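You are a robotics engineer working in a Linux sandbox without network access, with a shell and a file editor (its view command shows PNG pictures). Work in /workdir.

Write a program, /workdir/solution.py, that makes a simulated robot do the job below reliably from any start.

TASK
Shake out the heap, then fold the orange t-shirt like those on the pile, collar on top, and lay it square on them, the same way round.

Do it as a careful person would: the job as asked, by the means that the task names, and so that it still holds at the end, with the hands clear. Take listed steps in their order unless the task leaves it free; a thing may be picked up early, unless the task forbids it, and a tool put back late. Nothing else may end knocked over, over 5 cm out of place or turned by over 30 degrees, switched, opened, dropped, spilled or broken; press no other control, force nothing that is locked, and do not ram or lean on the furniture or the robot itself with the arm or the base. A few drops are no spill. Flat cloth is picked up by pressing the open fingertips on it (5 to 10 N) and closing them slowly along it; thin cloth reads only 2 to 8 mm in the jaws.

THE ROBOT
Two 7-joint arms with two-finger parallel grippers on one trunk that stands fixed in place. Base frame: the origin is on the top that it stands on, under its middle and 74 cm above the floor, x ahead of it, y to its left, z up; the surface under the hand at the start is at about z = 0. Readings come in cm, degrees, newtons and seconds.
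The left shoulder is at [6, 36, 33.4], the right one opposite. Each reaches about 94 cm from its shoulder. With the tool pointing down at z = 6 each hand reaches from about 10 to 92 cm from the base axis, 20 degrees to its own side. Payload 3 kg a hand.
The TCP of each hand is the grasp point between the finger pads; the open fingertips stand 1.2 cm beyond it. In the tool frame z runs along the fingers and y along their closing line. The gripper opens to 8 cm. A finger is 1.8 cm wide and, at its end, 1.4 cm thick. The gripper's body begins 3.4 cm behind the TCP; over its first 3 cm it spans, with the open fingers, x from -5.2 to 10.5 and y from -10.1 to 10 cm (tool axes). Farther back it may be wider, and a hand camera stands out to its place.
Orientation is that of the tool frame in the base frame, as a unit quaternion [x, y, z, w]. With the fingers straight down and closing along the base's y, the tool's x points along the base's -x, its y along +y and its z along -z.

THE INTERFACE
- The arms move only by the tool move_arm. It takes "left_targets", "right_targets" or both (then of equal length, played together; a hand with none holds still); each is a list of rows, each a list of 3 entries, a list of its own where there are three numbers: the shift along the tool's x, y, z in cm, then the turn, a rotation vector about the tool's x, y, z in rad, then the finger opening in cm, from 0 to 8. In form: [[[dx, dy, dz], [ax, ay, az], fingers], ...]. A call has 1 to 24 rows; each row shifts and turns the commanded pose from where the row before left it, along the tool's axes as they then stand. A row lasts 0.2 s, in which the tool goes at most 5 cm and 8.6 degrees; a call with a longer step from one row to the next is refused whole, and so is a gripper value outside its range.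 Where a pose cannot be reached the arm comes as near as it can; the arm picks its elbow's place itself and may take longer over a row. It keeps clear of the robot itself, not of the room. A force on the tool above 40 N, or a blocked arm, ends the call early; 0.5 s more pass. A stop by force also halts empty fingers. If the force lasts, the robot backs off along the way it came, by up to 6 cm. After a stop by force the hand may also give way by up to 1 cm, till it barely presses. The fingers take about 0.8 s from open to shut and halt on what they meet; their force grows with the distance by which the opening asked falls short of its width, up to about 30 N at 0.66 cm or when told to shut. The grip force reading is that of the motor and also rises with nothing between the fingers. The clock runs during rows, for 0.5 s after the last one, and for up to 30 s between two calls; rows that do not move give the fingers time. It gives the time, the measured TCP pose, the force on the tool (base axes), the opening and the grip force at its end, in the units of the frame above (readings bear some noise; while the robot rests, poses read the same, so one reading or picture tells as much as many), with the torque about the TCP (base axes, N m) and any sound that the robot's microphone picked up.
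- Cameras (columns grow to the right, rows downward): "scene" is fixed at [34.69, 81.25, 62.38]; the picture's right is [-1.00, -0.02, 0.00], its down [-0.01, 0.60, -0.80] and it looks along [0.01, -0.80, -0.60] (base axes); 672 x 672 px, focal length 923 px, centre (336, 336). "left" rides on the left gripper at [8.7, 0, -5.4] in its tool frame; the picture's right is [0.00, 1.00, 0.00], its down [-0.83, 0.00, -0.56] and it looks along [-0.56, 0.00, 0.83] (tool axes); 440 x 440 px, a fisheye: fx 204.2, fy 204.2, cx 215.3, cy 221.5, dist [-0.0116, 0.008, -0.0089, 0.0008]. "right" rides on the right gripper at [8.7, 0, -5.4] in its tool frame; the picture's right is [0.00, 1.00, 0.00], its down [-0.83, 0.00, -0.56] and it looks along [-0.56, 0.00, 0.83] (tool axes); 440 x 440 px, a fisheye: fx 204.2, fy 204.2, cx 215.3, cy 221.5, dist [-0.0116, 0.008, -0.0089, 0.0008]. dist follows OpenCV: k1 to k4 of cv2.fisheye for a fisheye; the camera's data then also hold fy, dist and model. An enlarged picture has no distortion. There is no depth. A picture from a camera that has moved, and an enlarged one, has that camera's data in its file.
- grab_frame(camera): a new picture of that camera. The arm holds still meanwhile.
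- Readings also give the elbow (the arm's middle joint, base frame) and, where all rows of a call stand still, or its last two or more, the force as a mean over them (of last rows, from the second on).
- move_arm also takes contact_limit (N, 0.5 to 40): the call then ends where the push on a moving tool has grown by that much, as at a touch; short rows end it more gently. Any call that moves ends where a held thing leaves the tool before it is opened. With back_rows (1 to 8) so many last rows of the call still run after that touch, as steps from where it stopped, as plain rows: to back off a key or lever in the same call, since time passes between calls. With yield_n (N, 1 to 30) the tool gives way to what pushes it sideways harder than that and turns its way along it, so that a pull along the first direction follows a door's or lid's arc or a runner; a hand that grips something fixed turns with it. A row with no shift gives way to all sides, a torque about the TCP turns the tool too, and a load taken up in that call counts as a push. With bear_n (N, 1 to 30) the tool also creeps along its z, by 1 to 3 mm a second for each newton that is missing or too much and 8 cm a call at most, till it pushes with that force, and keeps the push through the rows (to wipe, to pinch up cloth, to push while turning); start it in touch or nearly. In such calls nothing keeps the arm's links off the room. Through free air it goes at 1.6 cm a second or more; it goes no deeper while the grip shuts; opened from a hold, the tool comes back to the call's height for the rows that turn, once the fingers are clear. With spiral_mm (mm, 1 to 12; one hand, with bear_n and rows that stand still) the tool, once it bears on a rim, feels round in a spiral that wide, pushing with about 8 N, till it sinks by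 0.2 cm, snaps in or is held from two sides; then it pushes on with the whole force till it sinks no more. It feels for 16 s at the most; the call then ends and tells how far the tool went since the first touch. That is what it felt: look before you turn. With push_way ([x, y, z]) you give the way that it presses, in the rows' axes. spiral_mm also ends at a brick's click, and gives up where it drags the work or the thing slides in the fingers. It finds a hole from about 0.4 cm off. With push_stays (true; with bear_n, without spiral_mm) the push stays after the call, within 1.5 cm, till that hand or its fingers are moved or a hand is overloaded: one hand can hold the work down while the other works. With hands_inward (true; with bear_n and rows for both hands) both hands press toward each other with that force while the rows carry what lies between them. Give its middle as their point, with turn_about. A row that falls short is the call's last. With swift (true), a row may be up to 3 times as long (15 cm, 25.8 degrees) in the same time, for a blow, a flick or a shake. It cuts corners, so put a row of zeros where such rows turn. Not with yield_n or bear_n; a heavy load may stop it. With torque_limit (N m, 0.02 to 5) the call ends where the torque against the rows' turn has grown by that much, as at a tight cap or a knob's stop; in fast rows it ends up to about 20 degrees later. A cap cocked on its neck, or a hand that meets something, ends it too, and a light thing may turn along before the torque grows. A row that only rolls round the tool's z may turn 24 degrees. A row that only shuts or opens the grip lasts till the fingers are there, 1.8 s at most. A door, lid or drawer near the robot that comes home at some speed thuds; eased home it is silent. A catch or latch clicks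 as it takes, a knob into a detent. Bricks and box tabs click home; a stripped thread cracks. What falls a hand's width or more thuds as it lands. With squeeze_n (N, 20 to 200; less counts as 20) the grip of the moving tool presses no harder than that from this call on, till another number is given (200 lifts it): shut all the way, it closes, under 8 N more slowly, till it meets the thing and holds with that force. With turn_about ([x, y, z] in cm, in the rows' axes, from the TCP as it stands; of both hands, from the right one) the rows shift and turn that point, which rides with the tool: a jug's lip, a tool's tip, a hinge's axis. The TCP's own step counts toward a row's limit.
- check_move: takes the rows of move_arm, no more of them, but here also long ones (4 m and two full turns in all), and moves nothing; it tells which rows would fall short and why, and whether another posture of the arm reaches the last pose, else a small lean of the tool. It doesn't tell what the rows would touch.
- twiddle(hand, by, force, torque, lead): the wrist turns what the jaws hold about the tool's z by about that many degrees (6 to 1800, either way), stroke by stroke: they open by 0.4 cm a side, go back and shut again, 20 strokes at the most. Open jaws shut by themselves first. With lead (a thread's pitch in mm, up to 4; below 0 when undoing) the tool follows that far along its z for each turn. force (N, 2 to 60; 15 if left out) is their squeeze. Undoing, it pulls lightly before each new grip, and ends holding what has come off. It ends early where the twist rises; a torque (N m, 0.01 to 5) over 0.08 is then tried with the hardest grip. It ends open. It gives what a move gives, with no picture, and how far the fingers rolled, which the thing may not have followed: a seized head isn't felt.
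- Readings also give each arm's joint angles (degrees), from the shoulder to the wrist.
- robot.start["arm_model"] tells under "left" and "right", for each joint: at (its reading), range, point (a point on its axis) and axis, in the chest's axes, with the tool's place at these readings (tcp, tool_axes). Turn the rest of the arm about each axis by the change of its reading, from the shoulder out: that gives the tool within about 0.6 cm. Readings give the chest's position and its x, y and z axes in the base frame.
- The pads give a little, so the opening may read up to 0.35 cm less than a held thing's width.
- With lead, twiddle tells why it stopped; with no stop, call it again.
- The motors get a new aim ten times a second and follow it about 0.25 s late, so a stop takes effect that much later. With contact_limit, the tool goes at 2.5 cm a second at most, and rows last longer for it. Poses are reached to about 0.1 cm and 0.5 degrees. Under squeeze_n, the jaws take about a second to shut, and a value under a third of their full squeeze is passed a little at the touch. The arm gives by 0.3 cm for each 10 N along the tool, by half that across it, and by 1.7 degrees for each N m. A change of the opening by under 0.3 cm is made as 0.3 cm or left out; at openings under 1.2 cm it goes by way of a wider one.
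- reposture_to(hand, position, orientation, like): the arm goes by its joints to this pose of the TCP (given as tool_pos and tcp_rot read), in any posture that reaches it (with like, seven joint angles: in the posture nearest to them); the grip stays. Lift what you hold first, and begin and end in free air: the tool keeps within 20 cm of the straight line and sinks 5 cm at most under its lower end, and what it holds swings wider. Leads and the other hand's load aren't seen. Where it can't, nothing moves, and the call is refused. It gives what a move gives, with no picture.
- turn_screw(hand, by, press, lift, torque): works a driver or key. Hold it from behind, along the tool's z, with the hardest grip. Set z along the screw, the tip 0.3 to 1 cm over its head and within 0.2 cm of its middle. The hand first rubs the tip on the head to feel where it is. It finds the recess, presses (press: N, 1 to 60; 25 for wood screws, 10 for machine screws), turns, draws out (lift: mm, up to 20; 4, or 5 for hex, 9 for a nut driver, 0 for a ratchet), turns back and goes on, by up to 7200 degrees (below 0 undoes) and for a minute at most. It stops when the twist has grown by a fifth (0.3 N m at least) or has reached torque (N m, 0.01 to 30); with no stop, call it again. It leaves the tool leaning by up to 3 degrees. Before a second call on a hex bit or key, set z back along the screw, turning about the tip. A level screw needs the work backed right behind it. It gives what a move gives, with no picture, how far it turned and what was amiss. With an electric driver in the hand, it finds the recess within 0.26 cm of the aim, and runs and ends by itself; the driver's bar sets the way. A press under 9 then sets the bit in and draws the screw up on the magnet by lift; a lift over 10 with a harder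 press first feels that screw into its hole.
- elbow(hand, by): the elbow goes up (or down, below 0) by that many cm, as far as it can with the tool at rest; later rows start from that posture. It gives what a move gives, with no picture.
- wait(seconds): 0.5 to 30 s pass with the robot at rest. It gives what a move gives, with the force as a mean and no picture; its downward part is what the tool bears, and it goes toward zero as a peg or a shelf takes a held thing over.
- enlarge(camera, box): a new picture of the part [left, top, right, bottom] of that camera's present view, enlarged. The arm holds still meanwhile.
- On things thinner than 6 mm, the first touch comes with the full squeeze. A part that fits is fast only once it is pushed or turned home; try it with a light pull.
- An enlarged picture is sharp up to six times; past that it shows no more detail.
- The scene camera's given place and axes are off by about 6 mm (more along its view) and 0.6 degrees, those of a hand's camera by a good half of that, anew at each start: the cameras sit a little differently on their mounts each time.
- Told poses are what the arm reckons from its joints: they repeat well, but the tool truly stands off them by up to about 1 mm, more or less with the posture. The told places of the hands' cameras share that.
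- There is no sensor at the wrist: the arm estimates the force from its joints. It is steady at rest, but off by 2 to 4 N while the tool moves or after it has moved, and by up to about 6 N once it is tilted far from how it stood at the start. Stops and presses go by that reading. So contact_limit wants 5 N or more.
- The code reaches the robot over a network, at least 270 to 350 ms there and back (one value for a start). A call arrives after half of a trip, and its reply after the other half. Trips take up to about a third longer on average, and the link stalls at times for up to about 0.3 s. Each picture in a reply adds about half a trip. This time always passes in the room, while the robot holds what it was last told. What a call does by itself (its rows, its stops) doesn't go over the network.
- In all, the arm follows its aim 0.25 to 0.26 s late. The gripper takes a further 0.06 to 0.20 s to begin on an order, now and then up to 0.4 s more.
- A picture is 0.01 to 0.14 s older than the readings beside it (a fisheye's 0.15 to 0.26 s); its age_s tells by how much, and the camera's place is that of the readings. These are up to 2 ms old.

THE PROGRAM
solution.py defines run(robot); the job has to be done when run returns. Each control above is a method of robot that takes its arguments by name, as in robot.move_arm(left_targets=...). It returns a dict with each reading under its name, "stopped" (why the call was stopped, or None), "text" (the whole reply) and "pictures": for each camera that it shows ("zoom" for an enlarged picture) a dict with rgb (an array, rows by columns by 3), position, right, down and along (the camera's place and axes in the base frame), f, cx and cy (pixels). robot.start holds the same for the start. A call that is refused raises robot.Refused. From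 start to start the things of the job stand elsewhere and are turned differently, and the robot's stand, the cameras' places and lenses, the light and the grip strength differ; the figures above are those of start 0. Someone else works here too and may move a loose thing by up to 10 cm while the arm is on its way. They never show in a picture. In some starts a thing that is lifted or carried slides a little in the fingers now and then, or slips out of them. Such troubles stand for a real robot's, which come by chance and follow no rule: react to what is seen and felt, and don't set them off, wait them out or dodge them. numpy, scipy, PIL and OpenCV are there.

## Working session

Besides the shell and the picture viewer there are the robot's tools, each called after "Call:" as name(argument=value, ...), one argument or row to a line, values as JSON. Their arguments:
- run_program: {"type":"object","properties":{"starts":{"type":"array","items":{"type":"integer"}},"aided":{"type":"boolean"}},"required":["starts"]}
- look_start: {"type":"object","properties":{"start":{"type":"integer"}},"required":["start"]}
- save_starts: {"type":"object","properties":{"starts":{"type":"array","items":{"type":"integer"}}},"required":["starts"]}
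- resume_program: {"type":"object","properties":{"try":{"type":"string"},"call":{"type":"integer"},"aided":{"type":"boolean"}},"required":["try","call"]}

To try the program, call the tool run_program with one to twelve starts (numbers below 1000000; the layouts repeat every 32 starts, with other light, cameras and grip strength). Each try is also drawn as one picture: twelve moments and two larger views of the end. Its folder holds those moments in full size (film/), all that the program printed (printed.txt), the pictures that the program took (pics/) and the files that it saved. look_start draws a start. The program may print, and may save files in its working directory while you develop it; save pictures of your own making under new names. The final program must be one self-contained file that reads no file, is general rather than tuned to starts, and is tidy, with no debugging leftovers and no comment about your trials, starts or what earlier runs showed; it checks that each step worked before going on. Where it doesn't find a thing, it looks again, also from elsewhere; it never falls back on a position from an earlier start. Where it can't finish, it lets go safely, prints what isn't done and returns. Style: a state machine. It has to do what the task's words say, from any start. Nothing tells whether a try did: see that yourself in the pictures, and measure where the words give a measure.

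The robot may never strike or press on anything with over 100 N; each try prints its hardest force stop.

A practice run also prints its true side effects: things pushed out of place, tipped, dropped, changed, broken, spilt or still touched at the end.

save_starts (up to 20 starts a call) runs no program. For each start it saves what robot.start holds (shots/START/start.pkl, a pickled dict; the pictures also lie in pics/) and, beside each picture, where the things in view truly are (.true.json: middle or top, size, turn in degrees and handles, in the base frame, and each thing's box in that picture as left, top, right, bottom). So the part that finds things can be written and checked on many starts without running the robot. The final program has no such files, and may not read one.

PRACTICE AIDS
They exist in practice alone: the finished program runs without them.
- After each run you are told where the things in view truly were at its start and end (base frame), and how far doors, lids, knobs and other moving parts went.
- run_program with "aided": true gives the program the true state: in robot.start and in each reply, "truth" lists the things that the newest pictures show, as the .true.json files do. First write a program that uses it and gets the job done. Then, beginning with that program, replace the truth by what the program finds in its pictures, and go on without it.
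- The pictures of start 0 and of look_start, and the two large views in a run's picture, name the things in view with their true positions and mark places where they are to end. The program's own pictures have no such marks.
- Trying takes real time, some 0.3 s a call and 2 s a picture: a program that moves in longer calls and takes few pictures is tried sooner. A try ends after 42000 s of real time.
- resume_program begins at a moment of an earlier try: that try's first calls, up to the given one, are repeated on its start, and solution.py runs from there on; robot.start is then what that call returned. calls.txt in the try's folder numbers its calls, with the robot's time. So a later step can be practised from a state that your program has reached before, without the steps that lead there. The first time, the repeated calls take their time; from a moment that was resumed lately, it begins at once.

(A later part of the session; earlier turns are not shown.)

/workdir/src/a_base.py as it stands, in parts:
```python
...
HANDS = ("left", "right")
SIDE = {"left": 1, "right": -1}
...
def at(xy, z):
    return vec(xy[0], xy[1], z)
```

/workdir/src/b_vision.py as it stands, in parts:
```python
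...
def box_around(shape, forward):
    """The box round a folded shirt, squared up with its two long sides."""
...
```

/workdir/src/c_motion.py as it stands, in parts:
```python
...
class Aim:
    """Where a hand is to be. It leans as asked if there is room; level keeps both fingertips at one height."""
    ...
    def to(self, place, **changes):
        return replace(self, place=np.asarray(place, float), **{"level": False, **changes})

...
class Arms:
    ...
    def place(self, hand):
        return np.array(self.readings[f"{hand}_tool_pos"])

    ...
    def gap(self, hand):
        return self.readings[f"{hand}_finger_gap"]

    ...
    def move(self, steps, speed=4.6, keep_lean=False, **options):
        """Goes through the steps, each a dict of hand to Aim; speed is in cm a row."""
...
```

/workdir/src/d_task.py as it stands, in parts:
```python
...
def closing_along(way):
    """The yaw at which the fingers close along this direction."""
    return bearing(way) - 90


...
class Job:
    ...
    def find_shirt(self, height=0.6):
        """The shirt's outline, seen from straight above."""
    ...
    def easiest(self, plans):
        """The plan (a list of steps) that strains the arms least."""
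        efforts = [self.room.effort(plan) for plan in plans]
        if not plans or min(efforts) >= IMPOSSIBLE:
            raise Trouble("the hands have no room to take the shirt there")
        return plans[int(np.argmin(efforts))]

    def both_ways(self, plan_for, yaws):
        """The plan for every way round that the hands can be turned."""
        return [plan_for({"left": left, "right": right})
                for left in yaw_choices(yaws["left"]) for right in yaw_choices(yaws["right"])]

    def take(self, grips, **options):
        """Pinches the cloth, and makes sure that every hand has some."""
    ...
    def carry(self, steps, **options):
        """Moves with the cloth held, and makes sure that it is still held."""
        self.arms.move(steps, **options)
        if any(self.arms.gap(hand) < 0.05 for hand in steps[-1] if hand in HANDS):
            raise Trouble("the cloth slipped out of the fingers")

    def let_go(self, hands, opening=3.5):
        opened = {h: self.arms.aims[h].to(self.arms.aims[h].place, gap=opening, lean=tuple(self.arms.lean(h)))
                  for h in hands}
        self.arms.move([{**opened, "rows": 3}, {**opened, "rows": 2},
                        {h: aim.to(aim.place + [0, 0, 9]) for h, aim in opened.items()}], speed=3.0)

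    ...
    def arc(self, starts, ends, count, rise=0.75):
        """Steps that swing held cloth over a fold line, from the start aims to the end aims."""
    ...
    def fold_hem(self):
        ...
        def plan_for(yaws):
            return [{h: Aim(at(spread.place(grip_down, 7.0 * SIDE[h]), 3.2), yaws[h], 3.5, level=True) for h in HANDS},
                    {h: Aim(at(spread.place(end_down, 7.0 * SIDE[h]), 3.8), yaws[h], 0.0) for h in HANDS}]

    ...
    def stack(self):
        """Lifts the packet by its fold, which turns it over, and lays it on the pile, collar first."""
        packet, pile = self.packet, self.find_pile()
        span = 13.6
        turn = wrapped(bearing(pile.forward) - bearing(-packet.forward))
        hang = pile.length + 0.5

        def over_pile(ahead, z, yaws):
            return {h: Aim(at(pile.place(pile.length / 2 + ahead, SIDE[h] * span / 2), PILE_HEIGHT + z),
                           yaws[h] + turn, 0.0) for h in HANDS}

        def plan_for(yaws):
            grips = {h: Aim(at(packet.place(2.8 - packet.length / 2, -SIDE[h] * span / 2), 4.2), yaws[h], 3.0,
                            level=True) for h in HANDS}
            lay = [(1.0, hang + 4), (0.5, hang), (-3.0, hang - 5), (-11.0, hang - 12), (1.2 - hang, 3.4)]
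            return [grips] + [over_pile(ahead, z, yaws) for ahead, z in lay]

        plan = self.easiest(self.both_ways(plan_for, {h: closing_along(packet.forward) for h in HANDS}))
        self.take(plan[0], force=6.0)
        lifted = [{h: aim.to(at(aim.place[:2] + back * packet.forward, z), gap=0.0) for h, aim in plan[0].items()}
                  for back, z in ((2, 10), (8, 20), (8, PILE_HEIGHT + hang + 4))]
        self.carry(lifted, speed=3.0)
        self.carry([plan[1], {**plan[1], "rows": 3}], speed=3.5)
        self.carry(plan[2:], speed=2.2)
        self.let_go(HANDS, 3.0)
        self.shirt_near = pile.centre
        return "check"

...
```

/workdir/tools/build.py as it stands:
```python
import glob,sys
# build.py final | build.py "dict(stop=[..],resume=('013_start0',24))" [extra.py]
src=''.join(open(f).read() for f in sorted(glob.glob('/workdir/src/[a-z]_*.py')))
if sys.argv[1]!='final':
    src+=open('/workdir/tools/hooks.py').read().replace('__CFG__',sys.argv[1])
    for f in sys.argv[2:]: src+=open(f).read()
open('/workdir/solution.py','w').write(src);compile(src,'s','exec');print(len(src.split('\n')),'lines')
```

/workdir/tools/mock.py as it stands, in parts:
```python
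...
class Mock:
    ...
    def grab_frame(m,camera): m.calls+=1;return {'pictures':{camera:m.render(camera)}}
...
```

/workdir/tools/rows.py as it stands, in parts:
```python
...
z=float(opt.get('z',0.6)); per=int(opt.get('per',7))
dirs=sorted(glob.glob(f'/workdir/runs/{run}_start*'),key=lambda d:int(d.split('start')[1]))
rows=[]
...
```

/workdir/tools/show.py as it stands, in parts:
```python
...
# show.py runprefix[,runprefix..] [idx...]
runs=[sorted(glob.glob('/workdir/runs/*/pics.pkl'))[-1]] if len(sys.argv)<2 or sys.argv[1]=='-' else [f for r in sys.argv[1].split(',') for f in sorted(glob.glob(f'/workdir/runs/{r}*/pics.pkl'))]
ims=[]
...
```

View /workdir/viz/a.png

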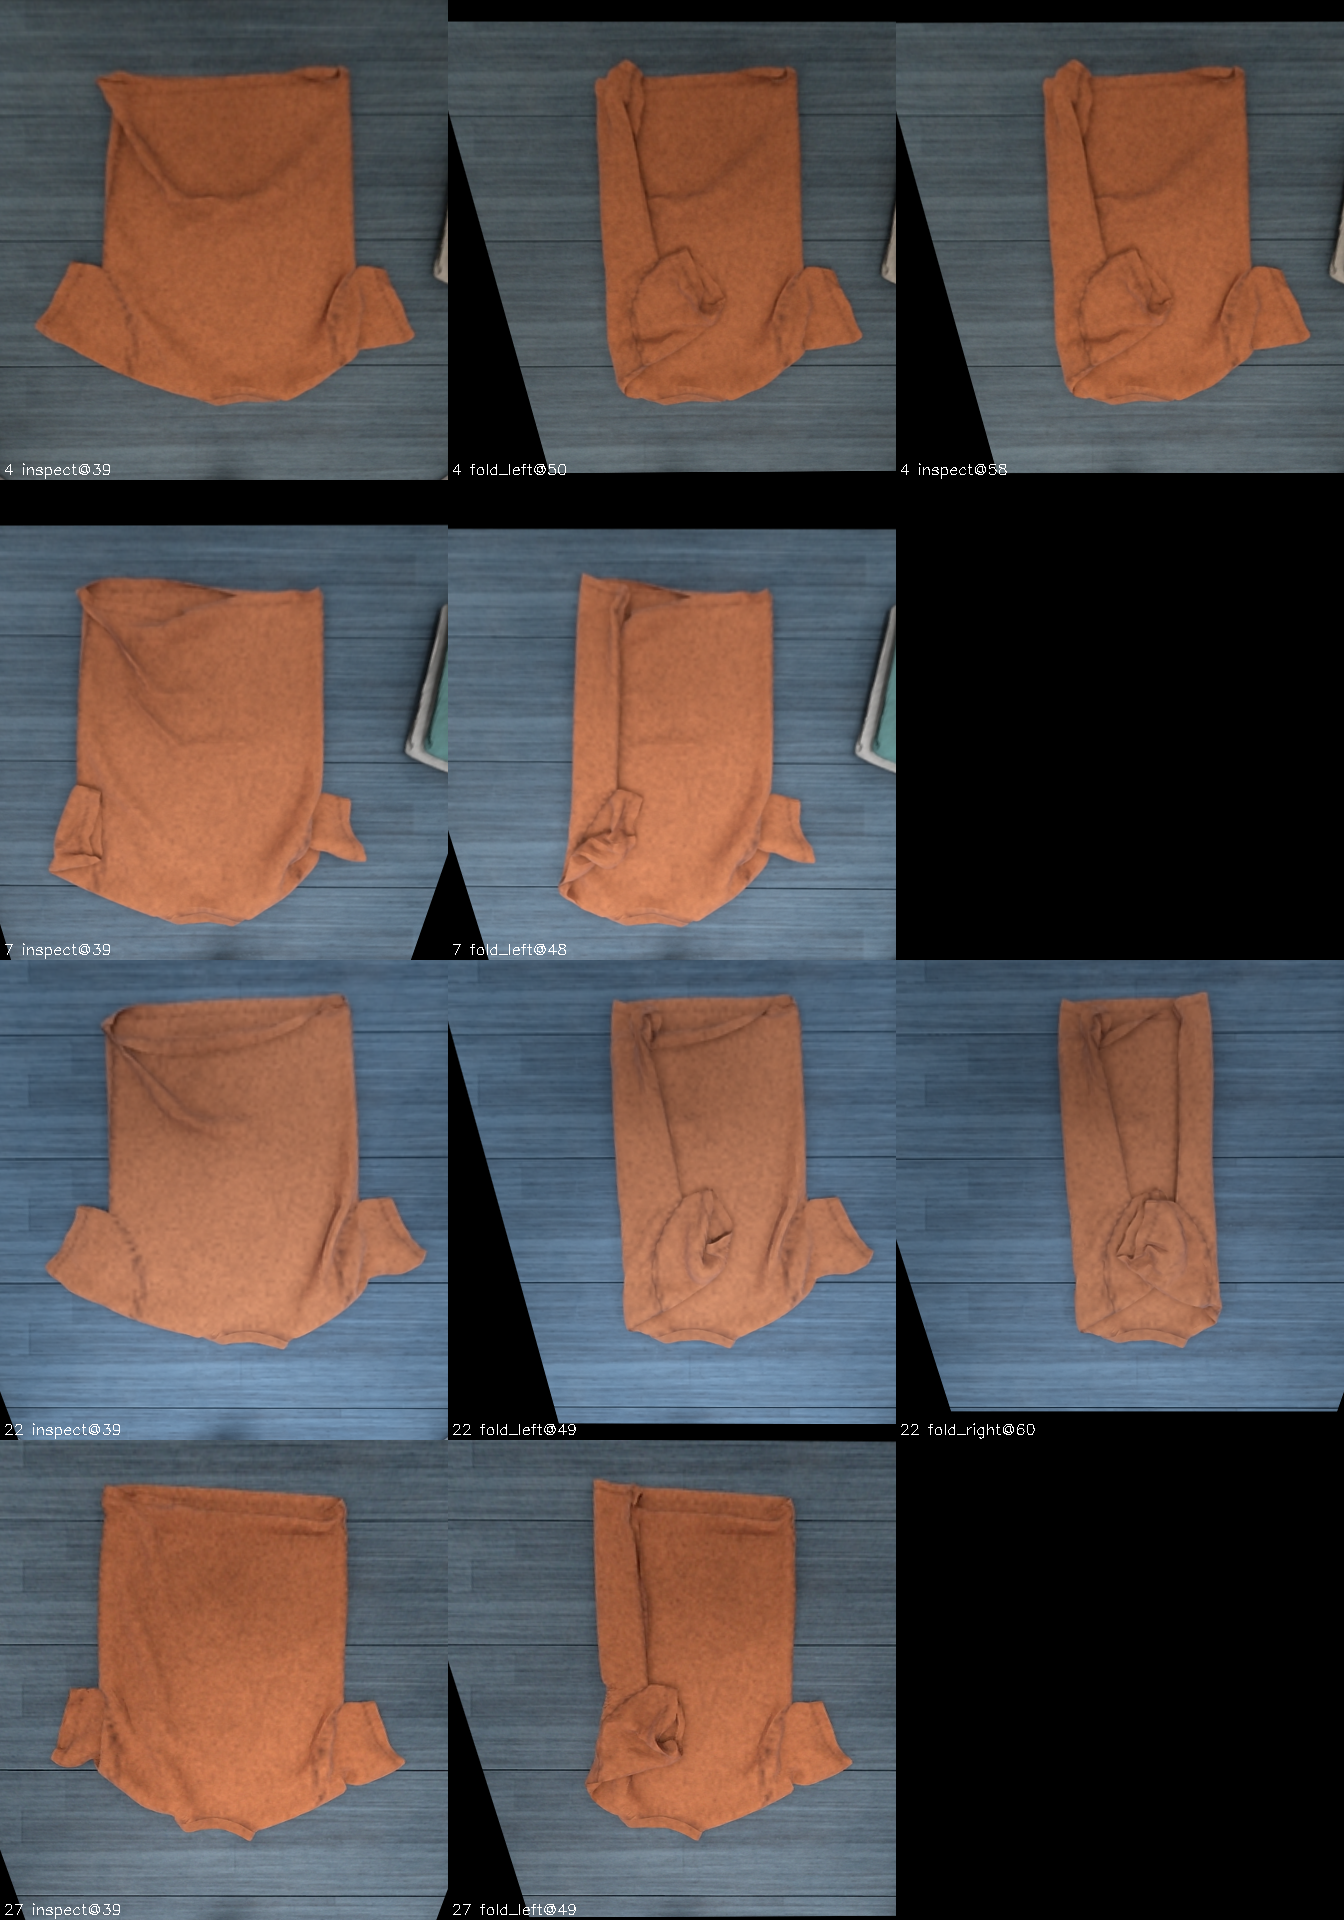

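```bash
cd /workdir; for s in 1 6 19; do echo "== $s"; grep -E "turn_over|recover" runs/013_start$s/log.txt | cut -c1-230; done; echo == 4; grep -E "fold_right|recover" runs/013_start4/log.txt | cut -c1-230; for s in 4 7 27; do grep -E "turn_over" runs/013_start$s/log.txt | sed -n 3p | cut -c1-230; done
```

```text
== 1
29 turn_over move_arm t=73.5 n=17 L(27.3,14.6,13.0) g3.47 Fz1.0 E(6,33,66) R(27.7,-13.2,13.0) g3.47 Fz0.9 E(12,-37,65)  
30 turn_over move_arm t=75.0 n=3 L(27.2,14.5,2.2) g3.47 Fz2.4 E(18,26,62) R(27.8,-13.2,2.4) g3.47 Fz2.0 E(10,-19,61)  
31 turn_over move_arm t=78.4 n=7 L(27.2,14.6,1.6) g0.0 Fz7.0 E(19,26,62) R(27.8,-13.4,1.6) g0.0 Fz5.5 E(10,-18,60)  
32 recover move_arm t=82.2 n=8 L(27.1,14.7,10.5) g3.47 Fz-0.8 E(9,31,66) R(27.8,-13.5,10.4) g3.55 Fz0.3 E(13,-34,65)  
37 turn_over move_arm t=94.1 n=17 L(27.5,14.5,13.1) g3.47 Fz1.2 E(7,34,66) R(28.1,-13.5,12.9) g3.51 Fz2.4 E(10,-36,66)  
38 turn_over move_arm t=95.8 n=3 L(27.5,14.5,2.3) g3.47 Fz1.6 E(17,25,62) R(28.1,-13.4,2.3) g3.51 Fz0.5 E(14,-22,62)  
39 turn_over move_arm t=99.2 n=7 L(27.6,14.8,1.6) g0.12 Fz7.5 E(18,25,62) R(28.2,-13.6,1.6) g0.2 Fz4.8 E(14,-21,61)  
40 turn_over move_arm t=102.7 n=12 L(31.9,13.9,53.8) g0.12 Fz-0.1 E(-5,43,64) R(31.9,-14.1,53.8) g0.16 Fz-0.3 E(5,-51,62)  
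41 turn_over move_arm t=105.2 n=8 L(32.1,13.9,54.0) g0.12 Fz0.3 E(-5,42,64) R(32.0,-13.9,54.0) g0.16 Fz0.4 E(5,-51,62)  
42 turn_over move_arm t=108.0 n=10 L(12.8,13.9,45.0) g0.12 Fz0.0 E(-14,50,55) R(12.9,-14.1,45.1) g0.16 Fz0.2 E(1,-58,57)  
43 turn_over move_arm t=112.4 n=17 L(52.9,14.1,2.7) g0.12 Fz0.7 E(27,27,57) R(52.6,-14.0,2.4) g0.16 Fz-2.2 E(22,-19,56)  
44 turn_over move_arm t=115.2 n=8 L(52.8,14.0,11.6) g3.47 Fz1.1 E(21,30,62) R(52.8,-14.0,11.6) g3.47 Fz-0.8 E(17,-23,61)  
48 turn_over move_arm t=125.3 n=17 L(52.4,12.0,12.9) g3.47 Fz0.5 E(21,30,62) R(53.3,-11.9,12.9) g3.47 Fz1.4 E(16,-22,61)  
49 turn_over move_arm t=126.8 n=3 L(52.6,11.9,2.3) g3.47 Fz1.4 E(27,27,57) R(53.3,-12.0,2.2) g3.47 Fz-0.1 E(22,-18,55)  
50 turn_over move_arm t=130.0 n=7 L(52.5,11.9,1.6) g0.16 Fz6.0 E(28,27,56) R(53.6,-11.9,1.7) g0.23 Fz6.2 E(22,-17,55)  
51 turn_over move_arm t=133.7 n=13 L(32.2,11.9,53.8) g0.16 Fz1.1 E(-5,39,64) R(32.1,-11.9,53.7) g0.23 Fz-0.8 E(5,-50,63)  
52 turn_over move_arm t=136.2 n=8 L(32.0,11.9,54.1) g0.16 Fz-0.3 E(-5,40,64) R(32.0,-12.0,54.1) g0.23 Fz-0.7 E(5,-50,63)  
53 turn_over move_arm t=139.1 n=10 L(12.9,12.1,44.9) g0.16 Fz-0.2 E(-16,48,54) R(12.9,-11.9,44.9) g0.23 Fz0.3 E(1,-58,57)  
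54 turn_over move_arm t=143.4 n=17 L(52.8,12.3,2.5) g0.16 Fz1.0 E(28,29,57) R(52.9,-11.9,2.6) g0.23 Fz-0.1 E(22,-19,56)  
55 turn_over move_arm t=146.3 n=8 L(52.8,11.9,11.7) g3.47 Fz-0.1 E(22,31,61) R(52.8,-12.0,11.7) g3.55 Fz-1.3 E(18,-22,61)  
== 6
29 turn_over move_arm t=76.7 n=17 L(31.8,13.1,13.0) g3.5 Fz0.4 E(8,33,66) R(32.0,-14.9,13.1) g3.5 Fz-0.5 E(10,-35,66)  
30 turn_over move_arm t=78.3 n=3 L(31.8,13.2,2.2) g3.5 Fz0.2 E(19,25,61) R(31.9,-15.0,2.2) g3.5 Fz1.5 E(16,-22,61)  
31 turn_over move_arm t=81.5 n=7 L(31.9,13.1,1.5) g0.35 Fz6.4 E(20,24,61) R(32.0,-15.0,1.6) g0.0 Fz6.1 E(17,-22,61)  
32 recover move_arm t=84.8 n=8 L(31.8,13.0,10.3) g3.5 Fz-1.9 E(11,31,65) R(31.9,-15.2,10.4) g3.48 Fz-0.4 E(12,-33,65)  
36 turn_over move_arm t=94.8 n=17 L(30.8,12.8,13.0) g3.5 Fz1.3 E(8,32,66) R(32.5,-15.3,12.9) g3.48 Fz0.1 E(10,-35,66)  
37 turn_over move_arm t=96.2 n=3 L(30.9,12.8,2.3) g3.5 Fz1.1 E(19,26,61) R(32.6,-15.3,2.2) g3.48 Fz2.0 E(16,-23,61)  
38 turn_over move_arm t=100.1 n=7 L(30.9,12.8,1.5) g0.35 Fz6.7 E(20,25,61) R(32.6,-15.4,1.5) g0.12 Fz7.3 E(17,-22,61)  
39 turn_over move_arm t=104.3 n=13 L(32.2,14.2,53.8) g0.35 Fz-0.6 E(-5,41,63) R(32.3,-13.9,53.8) g0.12 Fz0.7 E(3,-50,63)  
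40 turn_over move_arm t=107.6 n=8 L(32.0,14.0,54.0) g0.35 Fz-0.7 E(-5,41,64) R(32.0,-14.1,54.0) g0.12 Fz0.3 E(3,-50,63)  
41 turn_over move_arm t=110.1 n=8 L(20.0,14.1,45.0) g0.35 Fz0.7 E(-13,47,57) R(20.0,-14.1,45.0) g0.12 Fz0.6 E(-1,-56,58)  
42 turn_over move_arm t=115.1 n=17 L(60.0,13.9,2.7) g0.35 Fz0.6 E(30,28,54) R(60.0,-14.3,2.6) g0.12 Fz1.1 E(26,-19,53)  
43 turn_over move_arm t=123.3 n=8 L(60.0,14.1,11.6) g3.55 Fz0.6 E(25,29,59) R(60.0,-14.1,11.7) g3.52 Fz0.1 E(22,-21,58)  
== 19
29 turn_over move_arm t=77.8 n=17 L(28.8,16.7,13.0) g3.49 Fz1.3 E(7,33,66) R(28.5,-11.2,12.9) g3.49 Fz1.0 E(11,-36,66)  
30 turn_over move_arm t=79.4 n=3 L(28.9,16.5,2.3) g3.49 Fz0.9 E(19,27,62) R(28.6,-11.3,2.3) g3.49 Fz1.5 E(12,-20,61)  
31 turn_over move_arm t=87.9 n=7 L(29.0,16.7,1.7) g0.56 Fz7.0 E(20,27,62) R(28.5,-11.3,1.5) g0.2 Fz6.7 E(12,-19,60)  
32 turn_over move_arm t=89.5 n=13 L(31.7,16.7,10.9) g0.0 Fz0.3 E(10,32,66) R(31.2,-11.3,10.8) g0.2 Fz0.8 E(12,-32,65) stopped in row 3 (left hand): the held thing left the tool; the commanded pose is now the measured one 
33 recover move_arm t=90.6 n=1 L(31.7,16.6,10.9) g0.0 Fz1.4 E(10,32,66) R(31.2,-11.3,9.0) g0.2 Fz0.5 E(12,-29,65)  
34 recover move_arm t=93.3 n=8 L(31.6,16.7,19.9) g3.49 Fz0.3 E(1,35,66) R(31.2,-11.4,18.0) g3.47 Fz-0.7 E(12,-43,65)  
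38 turn_over move_arm t=103.4 n=17 L(28.1,15.8,12.8) g3.49 Fz1.3 E(7,33,66) R(28.5,-12.6,12.9) g3.47 Fz0.3 E(14,-39,65)  
39 turn_over move_arm t=105.3 n=3 L(28.0,15.7,2.3) g3.49 Fz0.9 E(18,27,62) R(28.6,-12.6,2.3) g3.47 Fz0.6 E(8,-17,60)  
40 turn_over move_arm t=112.9 n=7 L(28.0,15.9,1.6) g0.22 Fz7.7 E(19,26,62) R(28.5,-12.6,1.5) g0.11 Fz7.6 E(8,-17,59)  
41 turn_over move_arm t=117.2 n=12 L(32.1,13.9,53.8) g0.22 Fz0.6 E(-5,41,64) R(32.1,-14.2,53.8) g0.07 Fz-1.3 E(10,-54,61)  
42 turn_over move_arm t=119.7 n=8 L(32.0,14.1,54.0) g0.22 Fz0.0 E(-5,41,64) R(31.9,-14.1,54.0) g0.07 Fz0.3 E(10,-54,61)  
43 turn_over move_arm t=122.4 n=9 L(13.6,14.2,45.0) g0.22 Fz0.4 E(-15,49,55) R(13.6,-14.2,45.1) g0.07 Fz-0.1 E(7,-59,57)  
44 turn_over move_arm t=127.1 n=17 L(53.6,14.2,2.7) g0.22 Fz0.1 E(27,28,57) R(53.5,-14.4,2.5) g0.07 Fz1.4 E(20,-15,54)  
45 turn_over move_arm t=130.1 n=8 L(53.4,14.2,11.5) g3.51 Fz-0.2 E(22,31,62) R(53.4,-14.2,11.7) g3.49 Fz0.2 E(16,-19,59)  
== 4
51 fold_right move_arm t=132.1 n=16 L(36.7,-12.4,26.7) g5.9 Fz1.4 E(33,35,53) R(45.9,-24.0,26.2) g5.9 Fz-2.6 E(11,-43,65)  [('left hand out of reach, approached as far as the arm can', 'row 15 (row 15: joint 1 at its end (1 is at 
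52 fold_right move_arm t=133.6 n=15 L(36.7,-12.4,26.5) g5.59 Fz0.7 E(32,35,54) R(46.6,-23.5,25.5) g5.59 Fz-2.2 E(12,-40,65)  [('left hand out of reach, approached as far as the arm can', 'row 1 (row 1: joint 1 at its end (1 is at 
53 recover move_arm t=136.8 n=8 L(36.8,-12.4,35.5) g3.5 Fz0.3 E(30,35,55) R(46.6,-23.5,34.5) g3.5 Fz-4.2 E(9,-46,64)  
31 turn_over move_arm t=72.7 n=7 L(32.2,12.1,1.5) g0.22 Fz10.4 E(21,25,60) R(34.4,-15.1,1.4) g0.26 Fz5.1 E(16,-20,60)  
31 turn_over move_arm t=84.2 n=7 L(27.9,11.9,1.6) g0.22 Fz26.1 E(19,25,61) R(29.4,-15.1,1.6) g0.22 Fz7.5 E(13,-20,61)  
31 turn_over move_arm t=79.0 n=7 L(30.6,12.6,1.5) g0.29 Fz9.1 E(20,25,61) R(31.6,-14.4,1.5) g0.19 Fz8.2 E(17,-22,61)  
```

```bash
cd /workdir; for s in 0 1 3 4 6 7 14 16 17 19 22 27; do echo "== $s"; grep -E "hang|shake_open" runs/013_start$s/log.txt | grep "n=7 " | grep -E "g0\.[0-9]" | head -2| cut -c1-150; python3 - <<EOF
import pickle
P=pickle.load(open('runs/013_start$s/pics.pkl','rb'))
Z=[p for p in P if p['zoom']]
for p in Z[:3]:
    t=[t for t in p['truth'] if t['name'].startswith('orange')][0]; print('    ',p['call'],t['own_corners'],t['neck'])
EOF
done
```

```text
== 0
12 hang move_arm t=22.9 n=7 L(49.4,25.2,1.6) g0.54 Fz7.1 E(26,28,58) R(36.0,-21.9,38.0) g7.99 Fz0.9 E(-6,-34,64)  
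22 shake_open move_arm t=56.0 n=7 L(40.5,22.7,1.6) g0.32 Fz8.7 E(24,30,60) R(38.0,-18.2,1.6) g0.65 Fz6.9 E(23,-28,60)  
     9 [[34.2, 28.2, 0.2], [40.9, 31.9, 0.1], [49.0, 23.3, 0.1], [34.6, 37.5, 0.1]] [51.4, 31.3, 0.2]
     19 [[42.5, 19.4, 0.1], [30.8, 11.5, 0.2], [37.9, -19.9, 0.1], [36.8, 16.4, 0.1]] [34.9, -0.1, 0.2]
     31 [[52.9, 22.1, 0.4], [44.8, 9.0, 1.0], [59.9, -20.9, 0.3], [36.0, 16.6, 0.1]] [39.1, -8.5, 0.2]
== 1
11 hang move_arm t=19.1 n=7 L(48.0,20.6,1.7) g0.43 Fz7.1 E(28,33,58) R(36.0,-22.0,38.0) g8.0 Fz1.9 E(-4,-42,64)  
21 shake_open move_arm t=51.1 n=7 L(40.7,23.5,1.5) g0.62 Fz6.8 E(24,31,60) R(37.5,-18.3,1.6) g0.62 Fz7.0 E(21,-25,60)  
     8 [[33.7, 27.2, 0.2], [41.1, 29.4, 0.1], [47.2, 19.3, 0.1], [36.2, 36.2, 0.1]] [51.2, 26.5, 0.2]
     18 [[35.2, 11.6, 0.1], [36.5, 5.8, 0.2], [37.4, -19.5, 0.4], [39.9, 23.9, 0.1]] [30.0, 4.2, 0.2]
     28 [[26.9, 16.0, 0.9], [28.1, -14.3, 0.2], [53.6, -23.9, 0.9], [54.1, 22.6, 1.2]] [45.8, 0.2, 0.6]
== 3
11 hang move_arm t=22.4 n=7 L(58.5,18.5,1.6) g0.58 Fz6.9 E(32,34,53) R(36.0,-21.9,38.0) g8.0 Fz0.6 E(-4,-40,64)  
21 shake_open move_arm t=54.2 n=7 L(44.1,24.9,1.7) g0.26 Fz8.0 E(25,32,60) R(37.9,-18.2,1.5) g0.4 Fz7.2 E(21,-26,60)  
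     8 [[42.8, 22.7, 0.2], [49.6, 26.2, 0.1], [57.5, 17.4, 0.1], [43.6, 32.1, 0.1]] [60.1, 25.3, 0.2]
     18 [[43.4, 27.7, 0.2], [33.7, 13.6, 1.3], [37.1, -18.6, 0.6], [38.1, 15.5, 0.1]] [34.0, -1.7, 0.1]
     28 [[59.2, 25.3, 0.6], [44.6, 5.0, 1.4], [62.3, -23.4, 0.7], [31.2, 10.2, 0.4]] [40.8, -13.5, 0.2]
== 4
11 hang move_arm t=17.0 n=7 L(54.0,24.0,1.6) g0.37 Fz8.0 E(30,37,55) R(36.0,-22.0,37.9) g8.01 Fz-1.2 E(-4,-40,64)  
21 shake_open move_arm t=45.6 n=7 L(38.1,24.3,1.5) g0.26 Fz6.1 E(23,31,61) R(37.5,-18.4,1.4) g0.44 Fz6.1 E(21,-26,60)  
     8 [[39.8, 30.9, 0.2], [47.2, 32.9, 0.1], [53.1, 22.6, 0.1], [42.5, 39.8, 0.1]] [57.3, 29.8, 0.2]
     18 [[36.5, 11.2, 0.2], [39.0, 8.8, 0.2], [37.0, -19.7, 0.1], [36.8, 25.7, 0.7]] [29.1, 3.8, 0.2]
     28 [[31.1, 13.9, 0.2], [33.8, -16.6, 0.3], [58.9, -24.3, 0.3], [58.7, 22.6, 0.4]] [50.7, -0.4, 0.6]
== 6
11 hang move_arm t=20.9 n=7 L(59.0,22.7,1.7) g0.4 Fz8.3 E(30,28,54) R(36.0,-22.0,38.0) g8.0 Fz0.7 E(-4,-40,64)  
21 shake_open move_arm t=54.3 n=7 L(34.3,21.4,1.8) g0.75 Fz7.7 E(21,29,62) R(37.5,-18.3,1.5) g0.5 Fz6.6 E(21,-26,60)  
     8 [[46.8, 32.3, 0.2], [54.5, 32.7, 0.1], [58.1, 21.5, 0.1], [51.3, 40.5, 0.1]] [63.7, 27.7, 0.2]
     18 [[43.5, 18.7, 0.1], [42.8, 13.2, 2.0], [37.6, -19.2, 0.9], [34.3, 20.4, 0.1]] [34.2, 5.4, 2.6]
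     28 [[30.6, 13.8, 0.8], [32.2, -17.3, 0.3], [59.3, -21.5, 1.4], [60.6, 22.0, 0.1]] [59.5, 3.4, 1.1]
== 7
11 hang move_arm t=24.6 n=7 L(49.0,36.8,1.8) g0.64 Fz7.2 E(27,38,59) R(36.0,-22.0,38.0) g8.01 Fz0.6 E(-4,-40,64)  
21 shake_open move_arm t=55.1 n=7 L(39.1,25.1,1.6) g0.36 Fz3.1 E(24,33,61) R(38.1,-16.8,1.4) g0.5 Fz3.2 E(22,-26,60)  
     8 [[36.1, 45.4, 0.2], [43.7, 46.6, 0.1], [48.4, 35.8, 0.1], [39.8, 54.0, 0.1]] [53.4, 42.5, 0.2]
     18 [[37.9, 12.1, 0.1], [36.3, 9.1, 0.2], [38.1, -18.0, 0.7], [38.0, 26.5, 0.2]] [30.0, 4.9, 0.2]
     28 [[27.6, 14.6, 0.7], [28.9, -17.2, 0.2], [56.1, -23.5, 1.3], [55.9, 22.7, 1.3]] [46.6, -0.6, 0.6]
== 14
11 hang move_arm t=22.6 n=7 L(57.3,30.7,1.7) g0.37 Fz6.6 E(30,36,55) R(36.0,-22.0,38.0) g8.0 Fz0.7 E(-5,-40,64)  
21 shake_open move_arm t=55.6 n=7 L(43.5,30.3,1.5) g0.51 Fz7.4 E(25,37,60) R(37.5,-10.1,1.4) g0.35 Fz2.5 E(22,-24,59)  
     8 [[43.6, 38.2, 0.2], [51.0, 40.2, 0.1], [57.0, 30.1, 0.1], [46.3, 47.2, 0.1]] [61.1, 37.3, 0.2]
     18 [[42.9, 32.4, 0.2], [37.7, 22.3, 4.7], [37.8, -10.2, 0.7], [35.3, 24.2, 0.1]] [35.9, 14.1, 2.7]
     28 [[60.8, 28.3, 0.2], [47.0, 12.5, 1.5], [62.4, -18.0, 0.5], [31.6, 16.2, 0.2]] [40.3, -8.1, 0.2]
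== 16
11 hang move_arm t=19.6 n=7 L(44.0,37.5,1.7) g0.3 Fz7.2 E(25,36,60) R(36.1,-22.0,38.0) g8.0 Fz-0.3 E(-4,-40,64)  
21 shake_open move_arm t=51.3 n=7 L(40.9,32.8,1.6) g0.38 Fz7.1 E(24,35,61) R(38.3,-8.1,1.4) g0.62 Fz6.7 E(21,-23,59)  
     8 [[31.6, 46.8, 0.2], [39.2, 47.3, 0.1], [43.0, 36.2, 0.1], [36.0, 55.1, 0.1]] [48.5, 42.4, 0.2]
     18 [[41.3, 34.9, 0.2], [44.4, 22.7, 2.2], [38.6, -8.5, 0.1], [33.2, 27.2, 0.1]] [39.9, 15.0, 4.8]
     28 [[60.2, 30.4, 0.2], [61.7, 14.7, 1.8], [61.6, -17.3, 0.7], [30.8, 16.5, 0.3]] [39.2, -8.2, 0.2]
== 17
11 hang move_arm t=17.8 n=7 L(45.0,26.3,1.7) g0.41 Fz7.5 E(26,35,59) R(36.0,-22.0,38.0) g7.99 Fz-1.5 E(-4,-41,64)  
21 shake_open move_arm t=49.9 n=7 L(42.2,22.9,1.3) g0.29 Fz8.2 E(25,30,60) R(38.2,-18.9,1.5) g0.48 Fz1.7 E(21,-26,60)  
     8 [[29.8, 27.8, 0.2], [35.9, 32.3, 0.1], [45.1, 24.9, 0.1], [29.0, 37.1, 0.1]] [46.4, 33.1, 0.2]
     18 [[42.4, 16.9, 0.1], [30.6, 12.1, 1.2], [38.4, -20.0, 0.3], [37.1, 16.1, 0.1]] [34.3, 0.3, 0.2]
     30 [[54.9, 22.5, 0.2], [44.9, 9.2, 1.6], [55.2, -24.0, 0.4], [37.6, 17.0, 0.1]] [39.7, -7.9, 0.7]
== 19
11 hang move_arm t=19.9 n=7 L(48.5,24.1,1.7) g0.4 Fz6.2 E(28,37,58) R(36.1,-22.0,38.0) g7.99 Fz0.7 E(-4,-41,64)  
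21 shake_open move_arm t=54.4 n=7 L(41.8,20.9,1.8) g0.68 Fz8.2 E(24,31,60) R(37.9,-19.0,1.4) g0.74 Fz4.2 E(21,-26,60)  
     8 [[34.2, 30.0, 0.2], [41.4, 32.7, 0.1], [48.1, 23.0, 0.1], [36.1, 39.2, 0.1]] [51.7, 30.5, 0.2]
     18 [[42.3, 8.1, 0.2], [43.2, 4.8, 0.2], [37.9, -19.9, 0.7], [41.5, 21.9, 0.1]] [31.2, 4.3, 0.9]
     28 [[29.1, 18.9, 0.2], [28.3, -13.3, 0.7], [56.2, -21.9, 1.0], [56.4, 20.9, 1.8]] [48.4, 1.9, 0.6]
== 22
11 hang move_arm t=19.2 n=7 L(55.9,27.9,1.6) g0.37 Fz7.0 E(30,37,55) R(36.1,-22.0,38.0) g7.99 Fz1.4 E(-4,-41,64)  
21 shake_open move_arm t=46.9 n=7 L(38.0,23.3,1.5) g0.41 Fz13.9 E(23,30,61) R(37.8,-18.2,1.4) g0.44 Fz7.7 E(21,-25,60)  
     8 [[39.9, 29.4, 0.2], [45.9, 34.1, 0.1], [55.3, 27.1, 0.1], [38.8, 38.7, 0.1]] [56.3, 35.3, 0.2]
     18 [[43.3, 11.6, 0.2], [45.2, 13.1, 0.9], [37.1, -18.5, 0.8], [36.3, 25.5, 0.1]] [28.4, 4.6, 0.5]
     28 [[33.1, 16.7, 1.2], [33.6, -13.4, 0.3], [59.8, -22.2, 1.1], [60.9, 23.8, 0.4]] [51.1, 1.1, 0.6]
== 27
11 hang move_arm t=23.1 n=7 L(61.8,24.3,1.6) g0.65 Fz7.5 E(33,37,52) R(36.0,-22.0,38.0) g8.0 Fz-0.1 E(-4,-41,64)  
21 shake_open move_arm t=52.2 n=7 L(34.9,20.8,1.6) g0.34 Fz11.6 E(22,30,61) R(37.5,-18.7,1.5) g0.46 Fz4.8 E(21,-25,60)  
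     8 [[47.5, 29.6, 0.2], [54.6, 32.5, 0.1], [61.7, 23.0, 0.1], [49.1, 38.8, 0.1]] [65.0, 30.7, 0.2]
     18 [[44.3, 18.7, 0.1], [43.0, 12.7, 4.1], [37.8, -19.6, 0.8], [34.8, 20.5, 0.1]] [31.8, 4.2, 1.2]
     28 [[29.6, 13.7, 0.2], [32.1, -15.5, 0.2], [60.6, -22.4, 1.5], [61.2, 23.3, 1.0]] [55.0, 2.0, 0.6]
```

```bash
cd /workdir
python3 - <<'EOF'
import re
p='/workdir/src/d_task.py'; s=open(p).read()
s=s.replace("7.0 * SIDE[h]), 3.2)","7.8 * SIDE[h]), 3.2)").replace("7.0 * SIDE[h]), 3.8)","7.8 * SIDE[h]), 3.8)").replace("span = 13.6","span = 14.6")
open(p,'w').write(s)
EOF
cat > tools/x_scene.py <<'EOF'
def setup(job, spy):
    for name in ('carry', 'let_go'):
        def wrap(inner):
            def f(*a, **k):
                try: return inner(*a, **k)
                finally: spy.grab_frame(camera='scene'); spy.grab_frame(camera='left')
            return f
        setattr(job, name, wrap(getattr(job, name)))
EOF
python3 tools/build.py "dict(resume=('013_start22',60),limit={'recover':0})" tools/x_scene.py
```

```text
1121 lines
```

Call:
resume_program(
  try="013_start22",
  call=60,
  aided=true,
)

```text
start 22: the program ran to its end; ended at 169 s after 3 calls; force stops 0; side effects: child tee is still touched; picture: runs/014_start22/film.png
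truly, at the start (base frame, cm): orange t-shirt middle [47.1, 34.4, 3.2], its own corners (two of the hem, then the upper outer ends) [[39.9, 29.4, 0.2], [45.9, 34.1, 0.1], [55.3, 27.1, 0.1], [38.8, 38.7, 0.1]], the middle of its top edge [56.3, 35.3, 0.2], 21% lying open
truly, at the end (base frame, cm): orange t-shirt middle [40.0, -2.0, 0.8], its own corners (two of the hem, then the upper outer ends) [[59.1, 2.7, 3.6], [60.8, -7.9, 1.4], [29.9, -0.5, 1.7], [31.0, -4.0, 1.4]], the middle of its top edge [19.8, -2.3, 0.2], 53% lying open; folded white t-shirt middle [55.2, -38.6, 1.0], turned -85.0 degrees; folded teal t-shirt middle [55.2, -39.3, 3.1], turned -83.0 degrees
fold_hem: a pinch came up empty
fold_hem@60 recover@63 t 168.9 real 49
```

```bash
cd /workdir; d=$(ls -d runs/* | tail -1); echo $d; cat $d/notes.txt; cut -c1-200 $d/log.txt
```

```text
runs/014_start22
== fold_hem call 60 t 0 real 0
   hem Hem(middle=([62.9, -0.3]), up=([-1. , -0.1]), width=(30.60), error=(1.52))
   spread Spread(top=([20.1, -2.8]), down=([1., 0.]), length=42.82, misfit=0.59)
== recover call 63 t 168.9 real 49
61 fold_hem move_arm t=165.1 n=19 L(60.3,6.0,12.9) g3.48 Fz-1.5 E(29,32,56) R(60.6,-9.7,13.0) g3.51 Fz0.3 E(23,-23,58)  
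62 fold_hem move_arm t=166.7 n=3 L(60.4,5.9,3.1) g3.48 Fz-1.0 E(33,30,51) R(60.7,-9.7,3.2) g3.51 Fz0.6 E(27,-20,53)  
63 fold_hem move_arm t=168.9 n=7 L(58.8,5.8,2.0) g0.18 Fz4.1 E(33,30,51) R(59.2,-9.7,1.8) g0.0 Fz3.2 E(27,-20,53)  
```

```bash
cd /workdir; cat > tools/x_pinch.py <<'EOF'
def setup(job, spy):
    A = job.arms
    def pinch(grips, drift=None, force=9.0):
        A.move([{h: g.to(g.place + [0, 0, 4.5]) for h, g in grips.items()}, {h: replace(g, level=True) for h, g in grips.items()}])
        A.move([{**{h: A.aims[h] for h in grips}, "rows": 7}], keep_lean=True, bear_n=force)
        shut = {h: A.aims[h].to(A.aims[h].place + at((drift or {}).get(h, (0, 0)), 0), gap=0.0) for h in grips}
        A.move([{**shut, "rows": 6}], keep_lean=True, bear_n=force)
        return {h: A.gap(h) for h in grips}
    A.pinch = pinch
    def fold_hem():
        spread = job.spread
        grip_down = spread.length - 3.2
        crease = job.room.pile.length - 1.0
        end_down = 2 * crease - grip_down + 1.5
        def plan_for(yaws):
            return [{h: Aim(at(spread.place(grip_down, 7.6 * SIDE[h]), 2.9), yaws[h], 3.0, level=True) for h in HANDS},
                    {h: Aim(at(spread.place(end_down, 7.6 * SIDE[h]), 3.8), yaws[h], 0.0) for h in HANDS}]
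        grips, ends = job.easiest(job.both_ways(plan_for, {h: closing_along(spread.down) for h in HANDS}))
        job.take(grips)
        steps = job.arc(A.aims, ends, 14)
        job.carry(steps[:6], speed=4.0)
        job.carry(steps[6:], speed=4.0)
        job.let_go(HANDS, 3.0)
        job.shirt_near = spread.place(crease / 2, 0)
        job.packet = box_around(job.find_shirt(1.3), -spread.down)
        return "stack"
    job.fold_hem = fold_hem
    for name in ('carry', 'let_go'):
        def wrap(inner):
            def f(*a, **k):
                try: return inner(*a, **k)
                finally: spy.grab_frame(camera='scene'); spy.grab_frame(camera='left')
            return f
        setattr(job, name, wrap(getattr(job, name)))
EOF
python3 tools/build.py "dict(resume=('013_start22',60),limit={'recover':0})" tools/x_pinch.py
```

```text
1147 lines
```

Call:
resume_program(
  try="013_start22",
  call=60,
  aided=true,
)

```text
start 22: the program ran to its end; ended at 188 s after 13 calls; force stops 0; side effects: child tee is still touched; picture: runs/015_start22/film.png
truly, at the start (base frame, cm): orange t-shirt middle [47.1, 34.4, 3.2], its own corners (two of the hem, then the upper outer ends) [[39.9, 29.4, 0.2], [45.9, 34.1, 0.1], [55.3, 27.1, 0.1], [38.8, 38.7, 0.1]], the middle of its top edge [56.3, 35.3, 0.2], 21% lying open
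truly, at the end (base frame, cm): orange t-shirt middle [31.0, -2.5, 1.5], its own corners (two of the hem, then the upper outer ends) [[22.0, 1.7, 5.5], [17.7, -6.9, 0.2], [31.3, -0.4, 1.6], [32.1, -4.1, 1.5]], the middle of its top edge [21.0, -2.2, 0.2], 25% lying open; folded white t-shirt middle [55.2, -38.6, 1.0], turned -85.0 degrees; folded teal t-shirt middle [55.2, -39.3, 3.1], turned -83.0 degrees
fold_hem: a hand did not get to its place
recover@73 t 186.8 real 414
```

```bash
cd /workdir; d=$(ls -d runs/* | tail -1); echo $d; cat $d/notes.txt; cut -c1-200 $d/log.txt
```

```text
runs/015_start22
== recover call 73 t 186.8 real 414
61  move_arm t=165.1 n=19 L(59.5,5.7,13.0) g2.96 Fz-1.3 E(28,32,57) R(59.9,-9.6,12.9) g3.0 Fz-0.2 E(23,-23,58)  
62  move_arm t=166.7 n=3 L(59.5,5.7,2.8) g2.96 Fz-0.9 E(33,30,51) R(59.9,-9.5,2.9) g3.0 Fz1.4 E(27,-20,53)  
63  move_arm t=168.9 n=7 L(59.7,5.6,1.8) g3.0 Fz8.5 E(33,30,51) R(60.0,-9.4,1.7) g3.0 Fz3.6 E(27,-20,52)  
64  move_arm t=177.5 n=6 L(59.7,5.5,1.8) g0.22 Fz8.7 E(33,30,51) R(60.1,-9.4,1.6) g0.3 Fz8.1 E(27,-20,52)  
65  move_arm t=179.8 n=7 L(45.1,5.4,15.6) g0.22 Fz-1.7 E(18,31,63) R(45.5,-9.8,15.6) g0.26 Fz-0.4 E(15,-29,64)  
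68  move_arm t=183.6 n=10 L(22.7,4.8,3.8) g0.22 Fz0.2 E(19,26,62) R(23.0,-10.4,3.9) g0.26 Fz1.6 E(13,-24,63)  
71  move_arm t=186.8 n=8 L(22.8,4.9,4.3) g3.03 Fz-1.0 E(19,26,62) R(23.0,-10.4,6.8) g2.96 Fz0.9 E(13,-26,64)  [('left hand out of reach, approached as far as the arm can', 'row 6 (row 6: the arm would
```

```bash
cd /workdir; tail -4 runs/015_start22/log.txt; cat > tools/raw.py <<'EOF'
# raw.py RUNDIR [idx...] : raw pictures of a run side by side -> viz/a.png
import sys,pickle,glob,numpy as np,cv2
d=sorted(glob.glob('/workdir/runs/*'))[-1] if sys.argv[1]=='-' else '/workdir/runs/'+sys.argv[1]
try: P=pickle.load(open(d+'/pics.pkl','rb'))
except Exception: P=[]
opt=dict(a.split('=') for a in sys.argv[2:] if '=' in a)
idx=[int(a) for a in sys.argv[2:] if '=' not in a] or range(len(P))
n=int(opt.get('px',440)); per=int(opt.get('per',4)); ims=[]
for i in idx:
    p=P[i]
    if 'cam' in opt and p['cam'] not in opt['cam'].split(','): continue
    im=cv2.resize(p['rgb'],(n,n),interpolation=cv2.INTER_AREA if n<len(p['rgb']) else cv2.INTER_CUBIC)
    cv2.putText(im,f"{i} {p['cam']} {p['tag']}@{p['call']}",(3,n-6),0,0.5,(255,255,0),1); ims.append(im)
while len(ims)%per and len(ims)>per: ims.append(0*ims[0])
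out=np.vstack([np.hstack(ims[i:i+per]) for i in range(0,len(ims),per)])
cv2.imwrite('/workdir/viz/a.png',out[...,::-1]);print(out.shape)
EOF
python3 tools/raw.py - per=3
```

```text
64  move_arm t=177.5 n=6 L(59.7,5.5,1.8) g0.22 Fz8.7 E(33,30,51) R(60.1,-9.4,1.6) g0.3 Fz8.1 E(27,-20,52)  
65  move_arm t=179.8 n=7 L(45.1,5.4,15.6) g0.22 Fz-1.7 E(18,31,63) R(45.5,-9.8,15.6) g0.26 Fz-0.4 E(15,-29,64)  
68  move_arm t=183.6 n=10 L(22.7,4.8,3.8) g0.22 Fz0.2 E(19,26,62) R(23.0,-10.4,3.9) g0.26 Fz1.6 E(13,-24,63)  
71  move_arm t=186.8 n=8 L(22.8,4.9,4.3) g3.03 Fz-1.0 E(19,26,62) R(23.0,-10.4,6.8) g2.96 Fz0.9 E(13,-26,64)  [('left hand out of reach, approached as far as the arm can', 'row 6 (row 6: the arm would meet the other arm; short by 2.5 cm and 4.0 degrees)')]Traceback (most recent call last):
  File "/workdir/tools/raw.py", line 15, in <module>
    out=np.vstack([np.hstack(ims[i:i+per]) for i in range(0,len(ims),per)])
    return _nx.concatenate(arrs, 0, dtype=dtype, casting=casting)
           ~~~~~~~~~~~~~~~^^^^^^^^^^^^^^^^^^^^^^^^^^^^^^^^^^^^^^^
ValueError: need at least one array to concatenate
```

View /workdir/runs/015_start22/film.png

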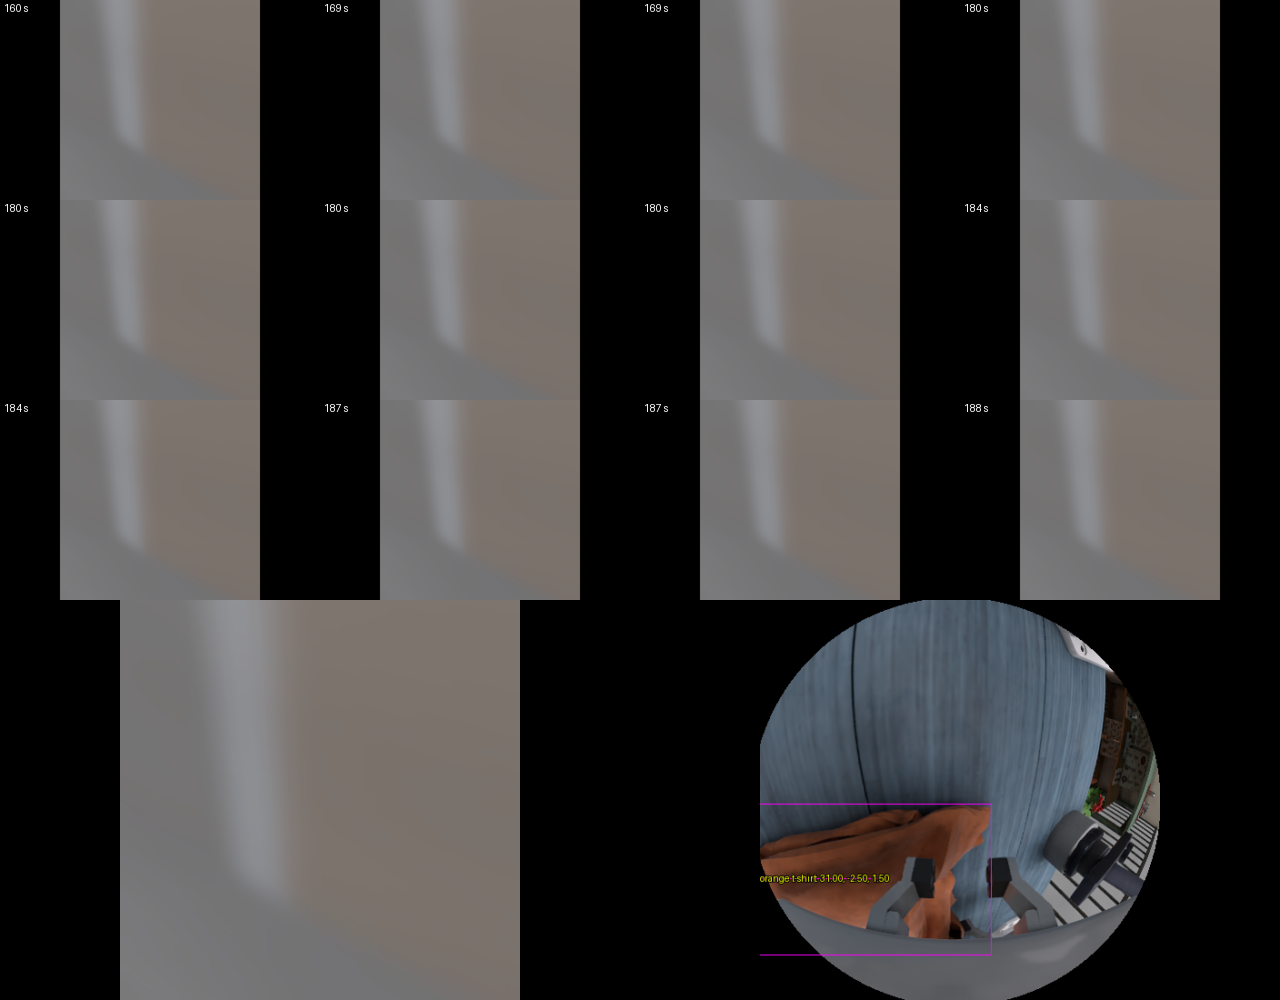

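```bash
cd /workdir
ls runs/015_start22 runs/015_start22/pics; cat runs/015_start22/calls.txt | tail -16 | cut -c1-200; python3 - <<'EOF'
import glob,cv2,numpy as np
fs=sorted(glob.glob('/workdir/runs/015_start22/pics/*left.png'))
print(fs)
cv2.imwrite('/workdir/viz/a.png',np.hstack([cv2.resize(cv2.imread(f),(560,560),interpolation=cv2.INTER_CUBIC) for f in fs[-3:]]))
EOF
```

```text
runs/015_start22:
calls.txt
film
film.png
log.txt
notes.txt
pics
printed.txt
solution.py
state73.pkl

runs/015_start22/pics:
083_zoom.json
083_zoom.png
091_scene.json
091_scene.png
092_left.json
092_left.png
094_scene.json
094_scene.png
095_left.json
095_left.png
097_scene.json
097_scene.png
098_left.json
098_left.png
58 159.3 s elbow
59 159.6 s grab_frame
60 160.1 s enlarge
61 165.1 s move_arm
62 166.7 s move_arm
63 168.9 s move_arm
64 177.5 s move_arm
65 179.8 s move_arm
66 180.1 s grab_frame
67 180.5 s grab_frame
68 183.6 s move_arm
69 183.9 s grab_frame
70 184.4 s grab_frame
71 186.8 s move_arm
72 187.1 s grab_frame
73 187.6 s grab_frame
['/workdir/runs/015_start22/pics/092_left.png', '/workdir/runs/015_start22/pics/095_left.png', '/workdir/runs/015_start22/pics/098_left.png']
```

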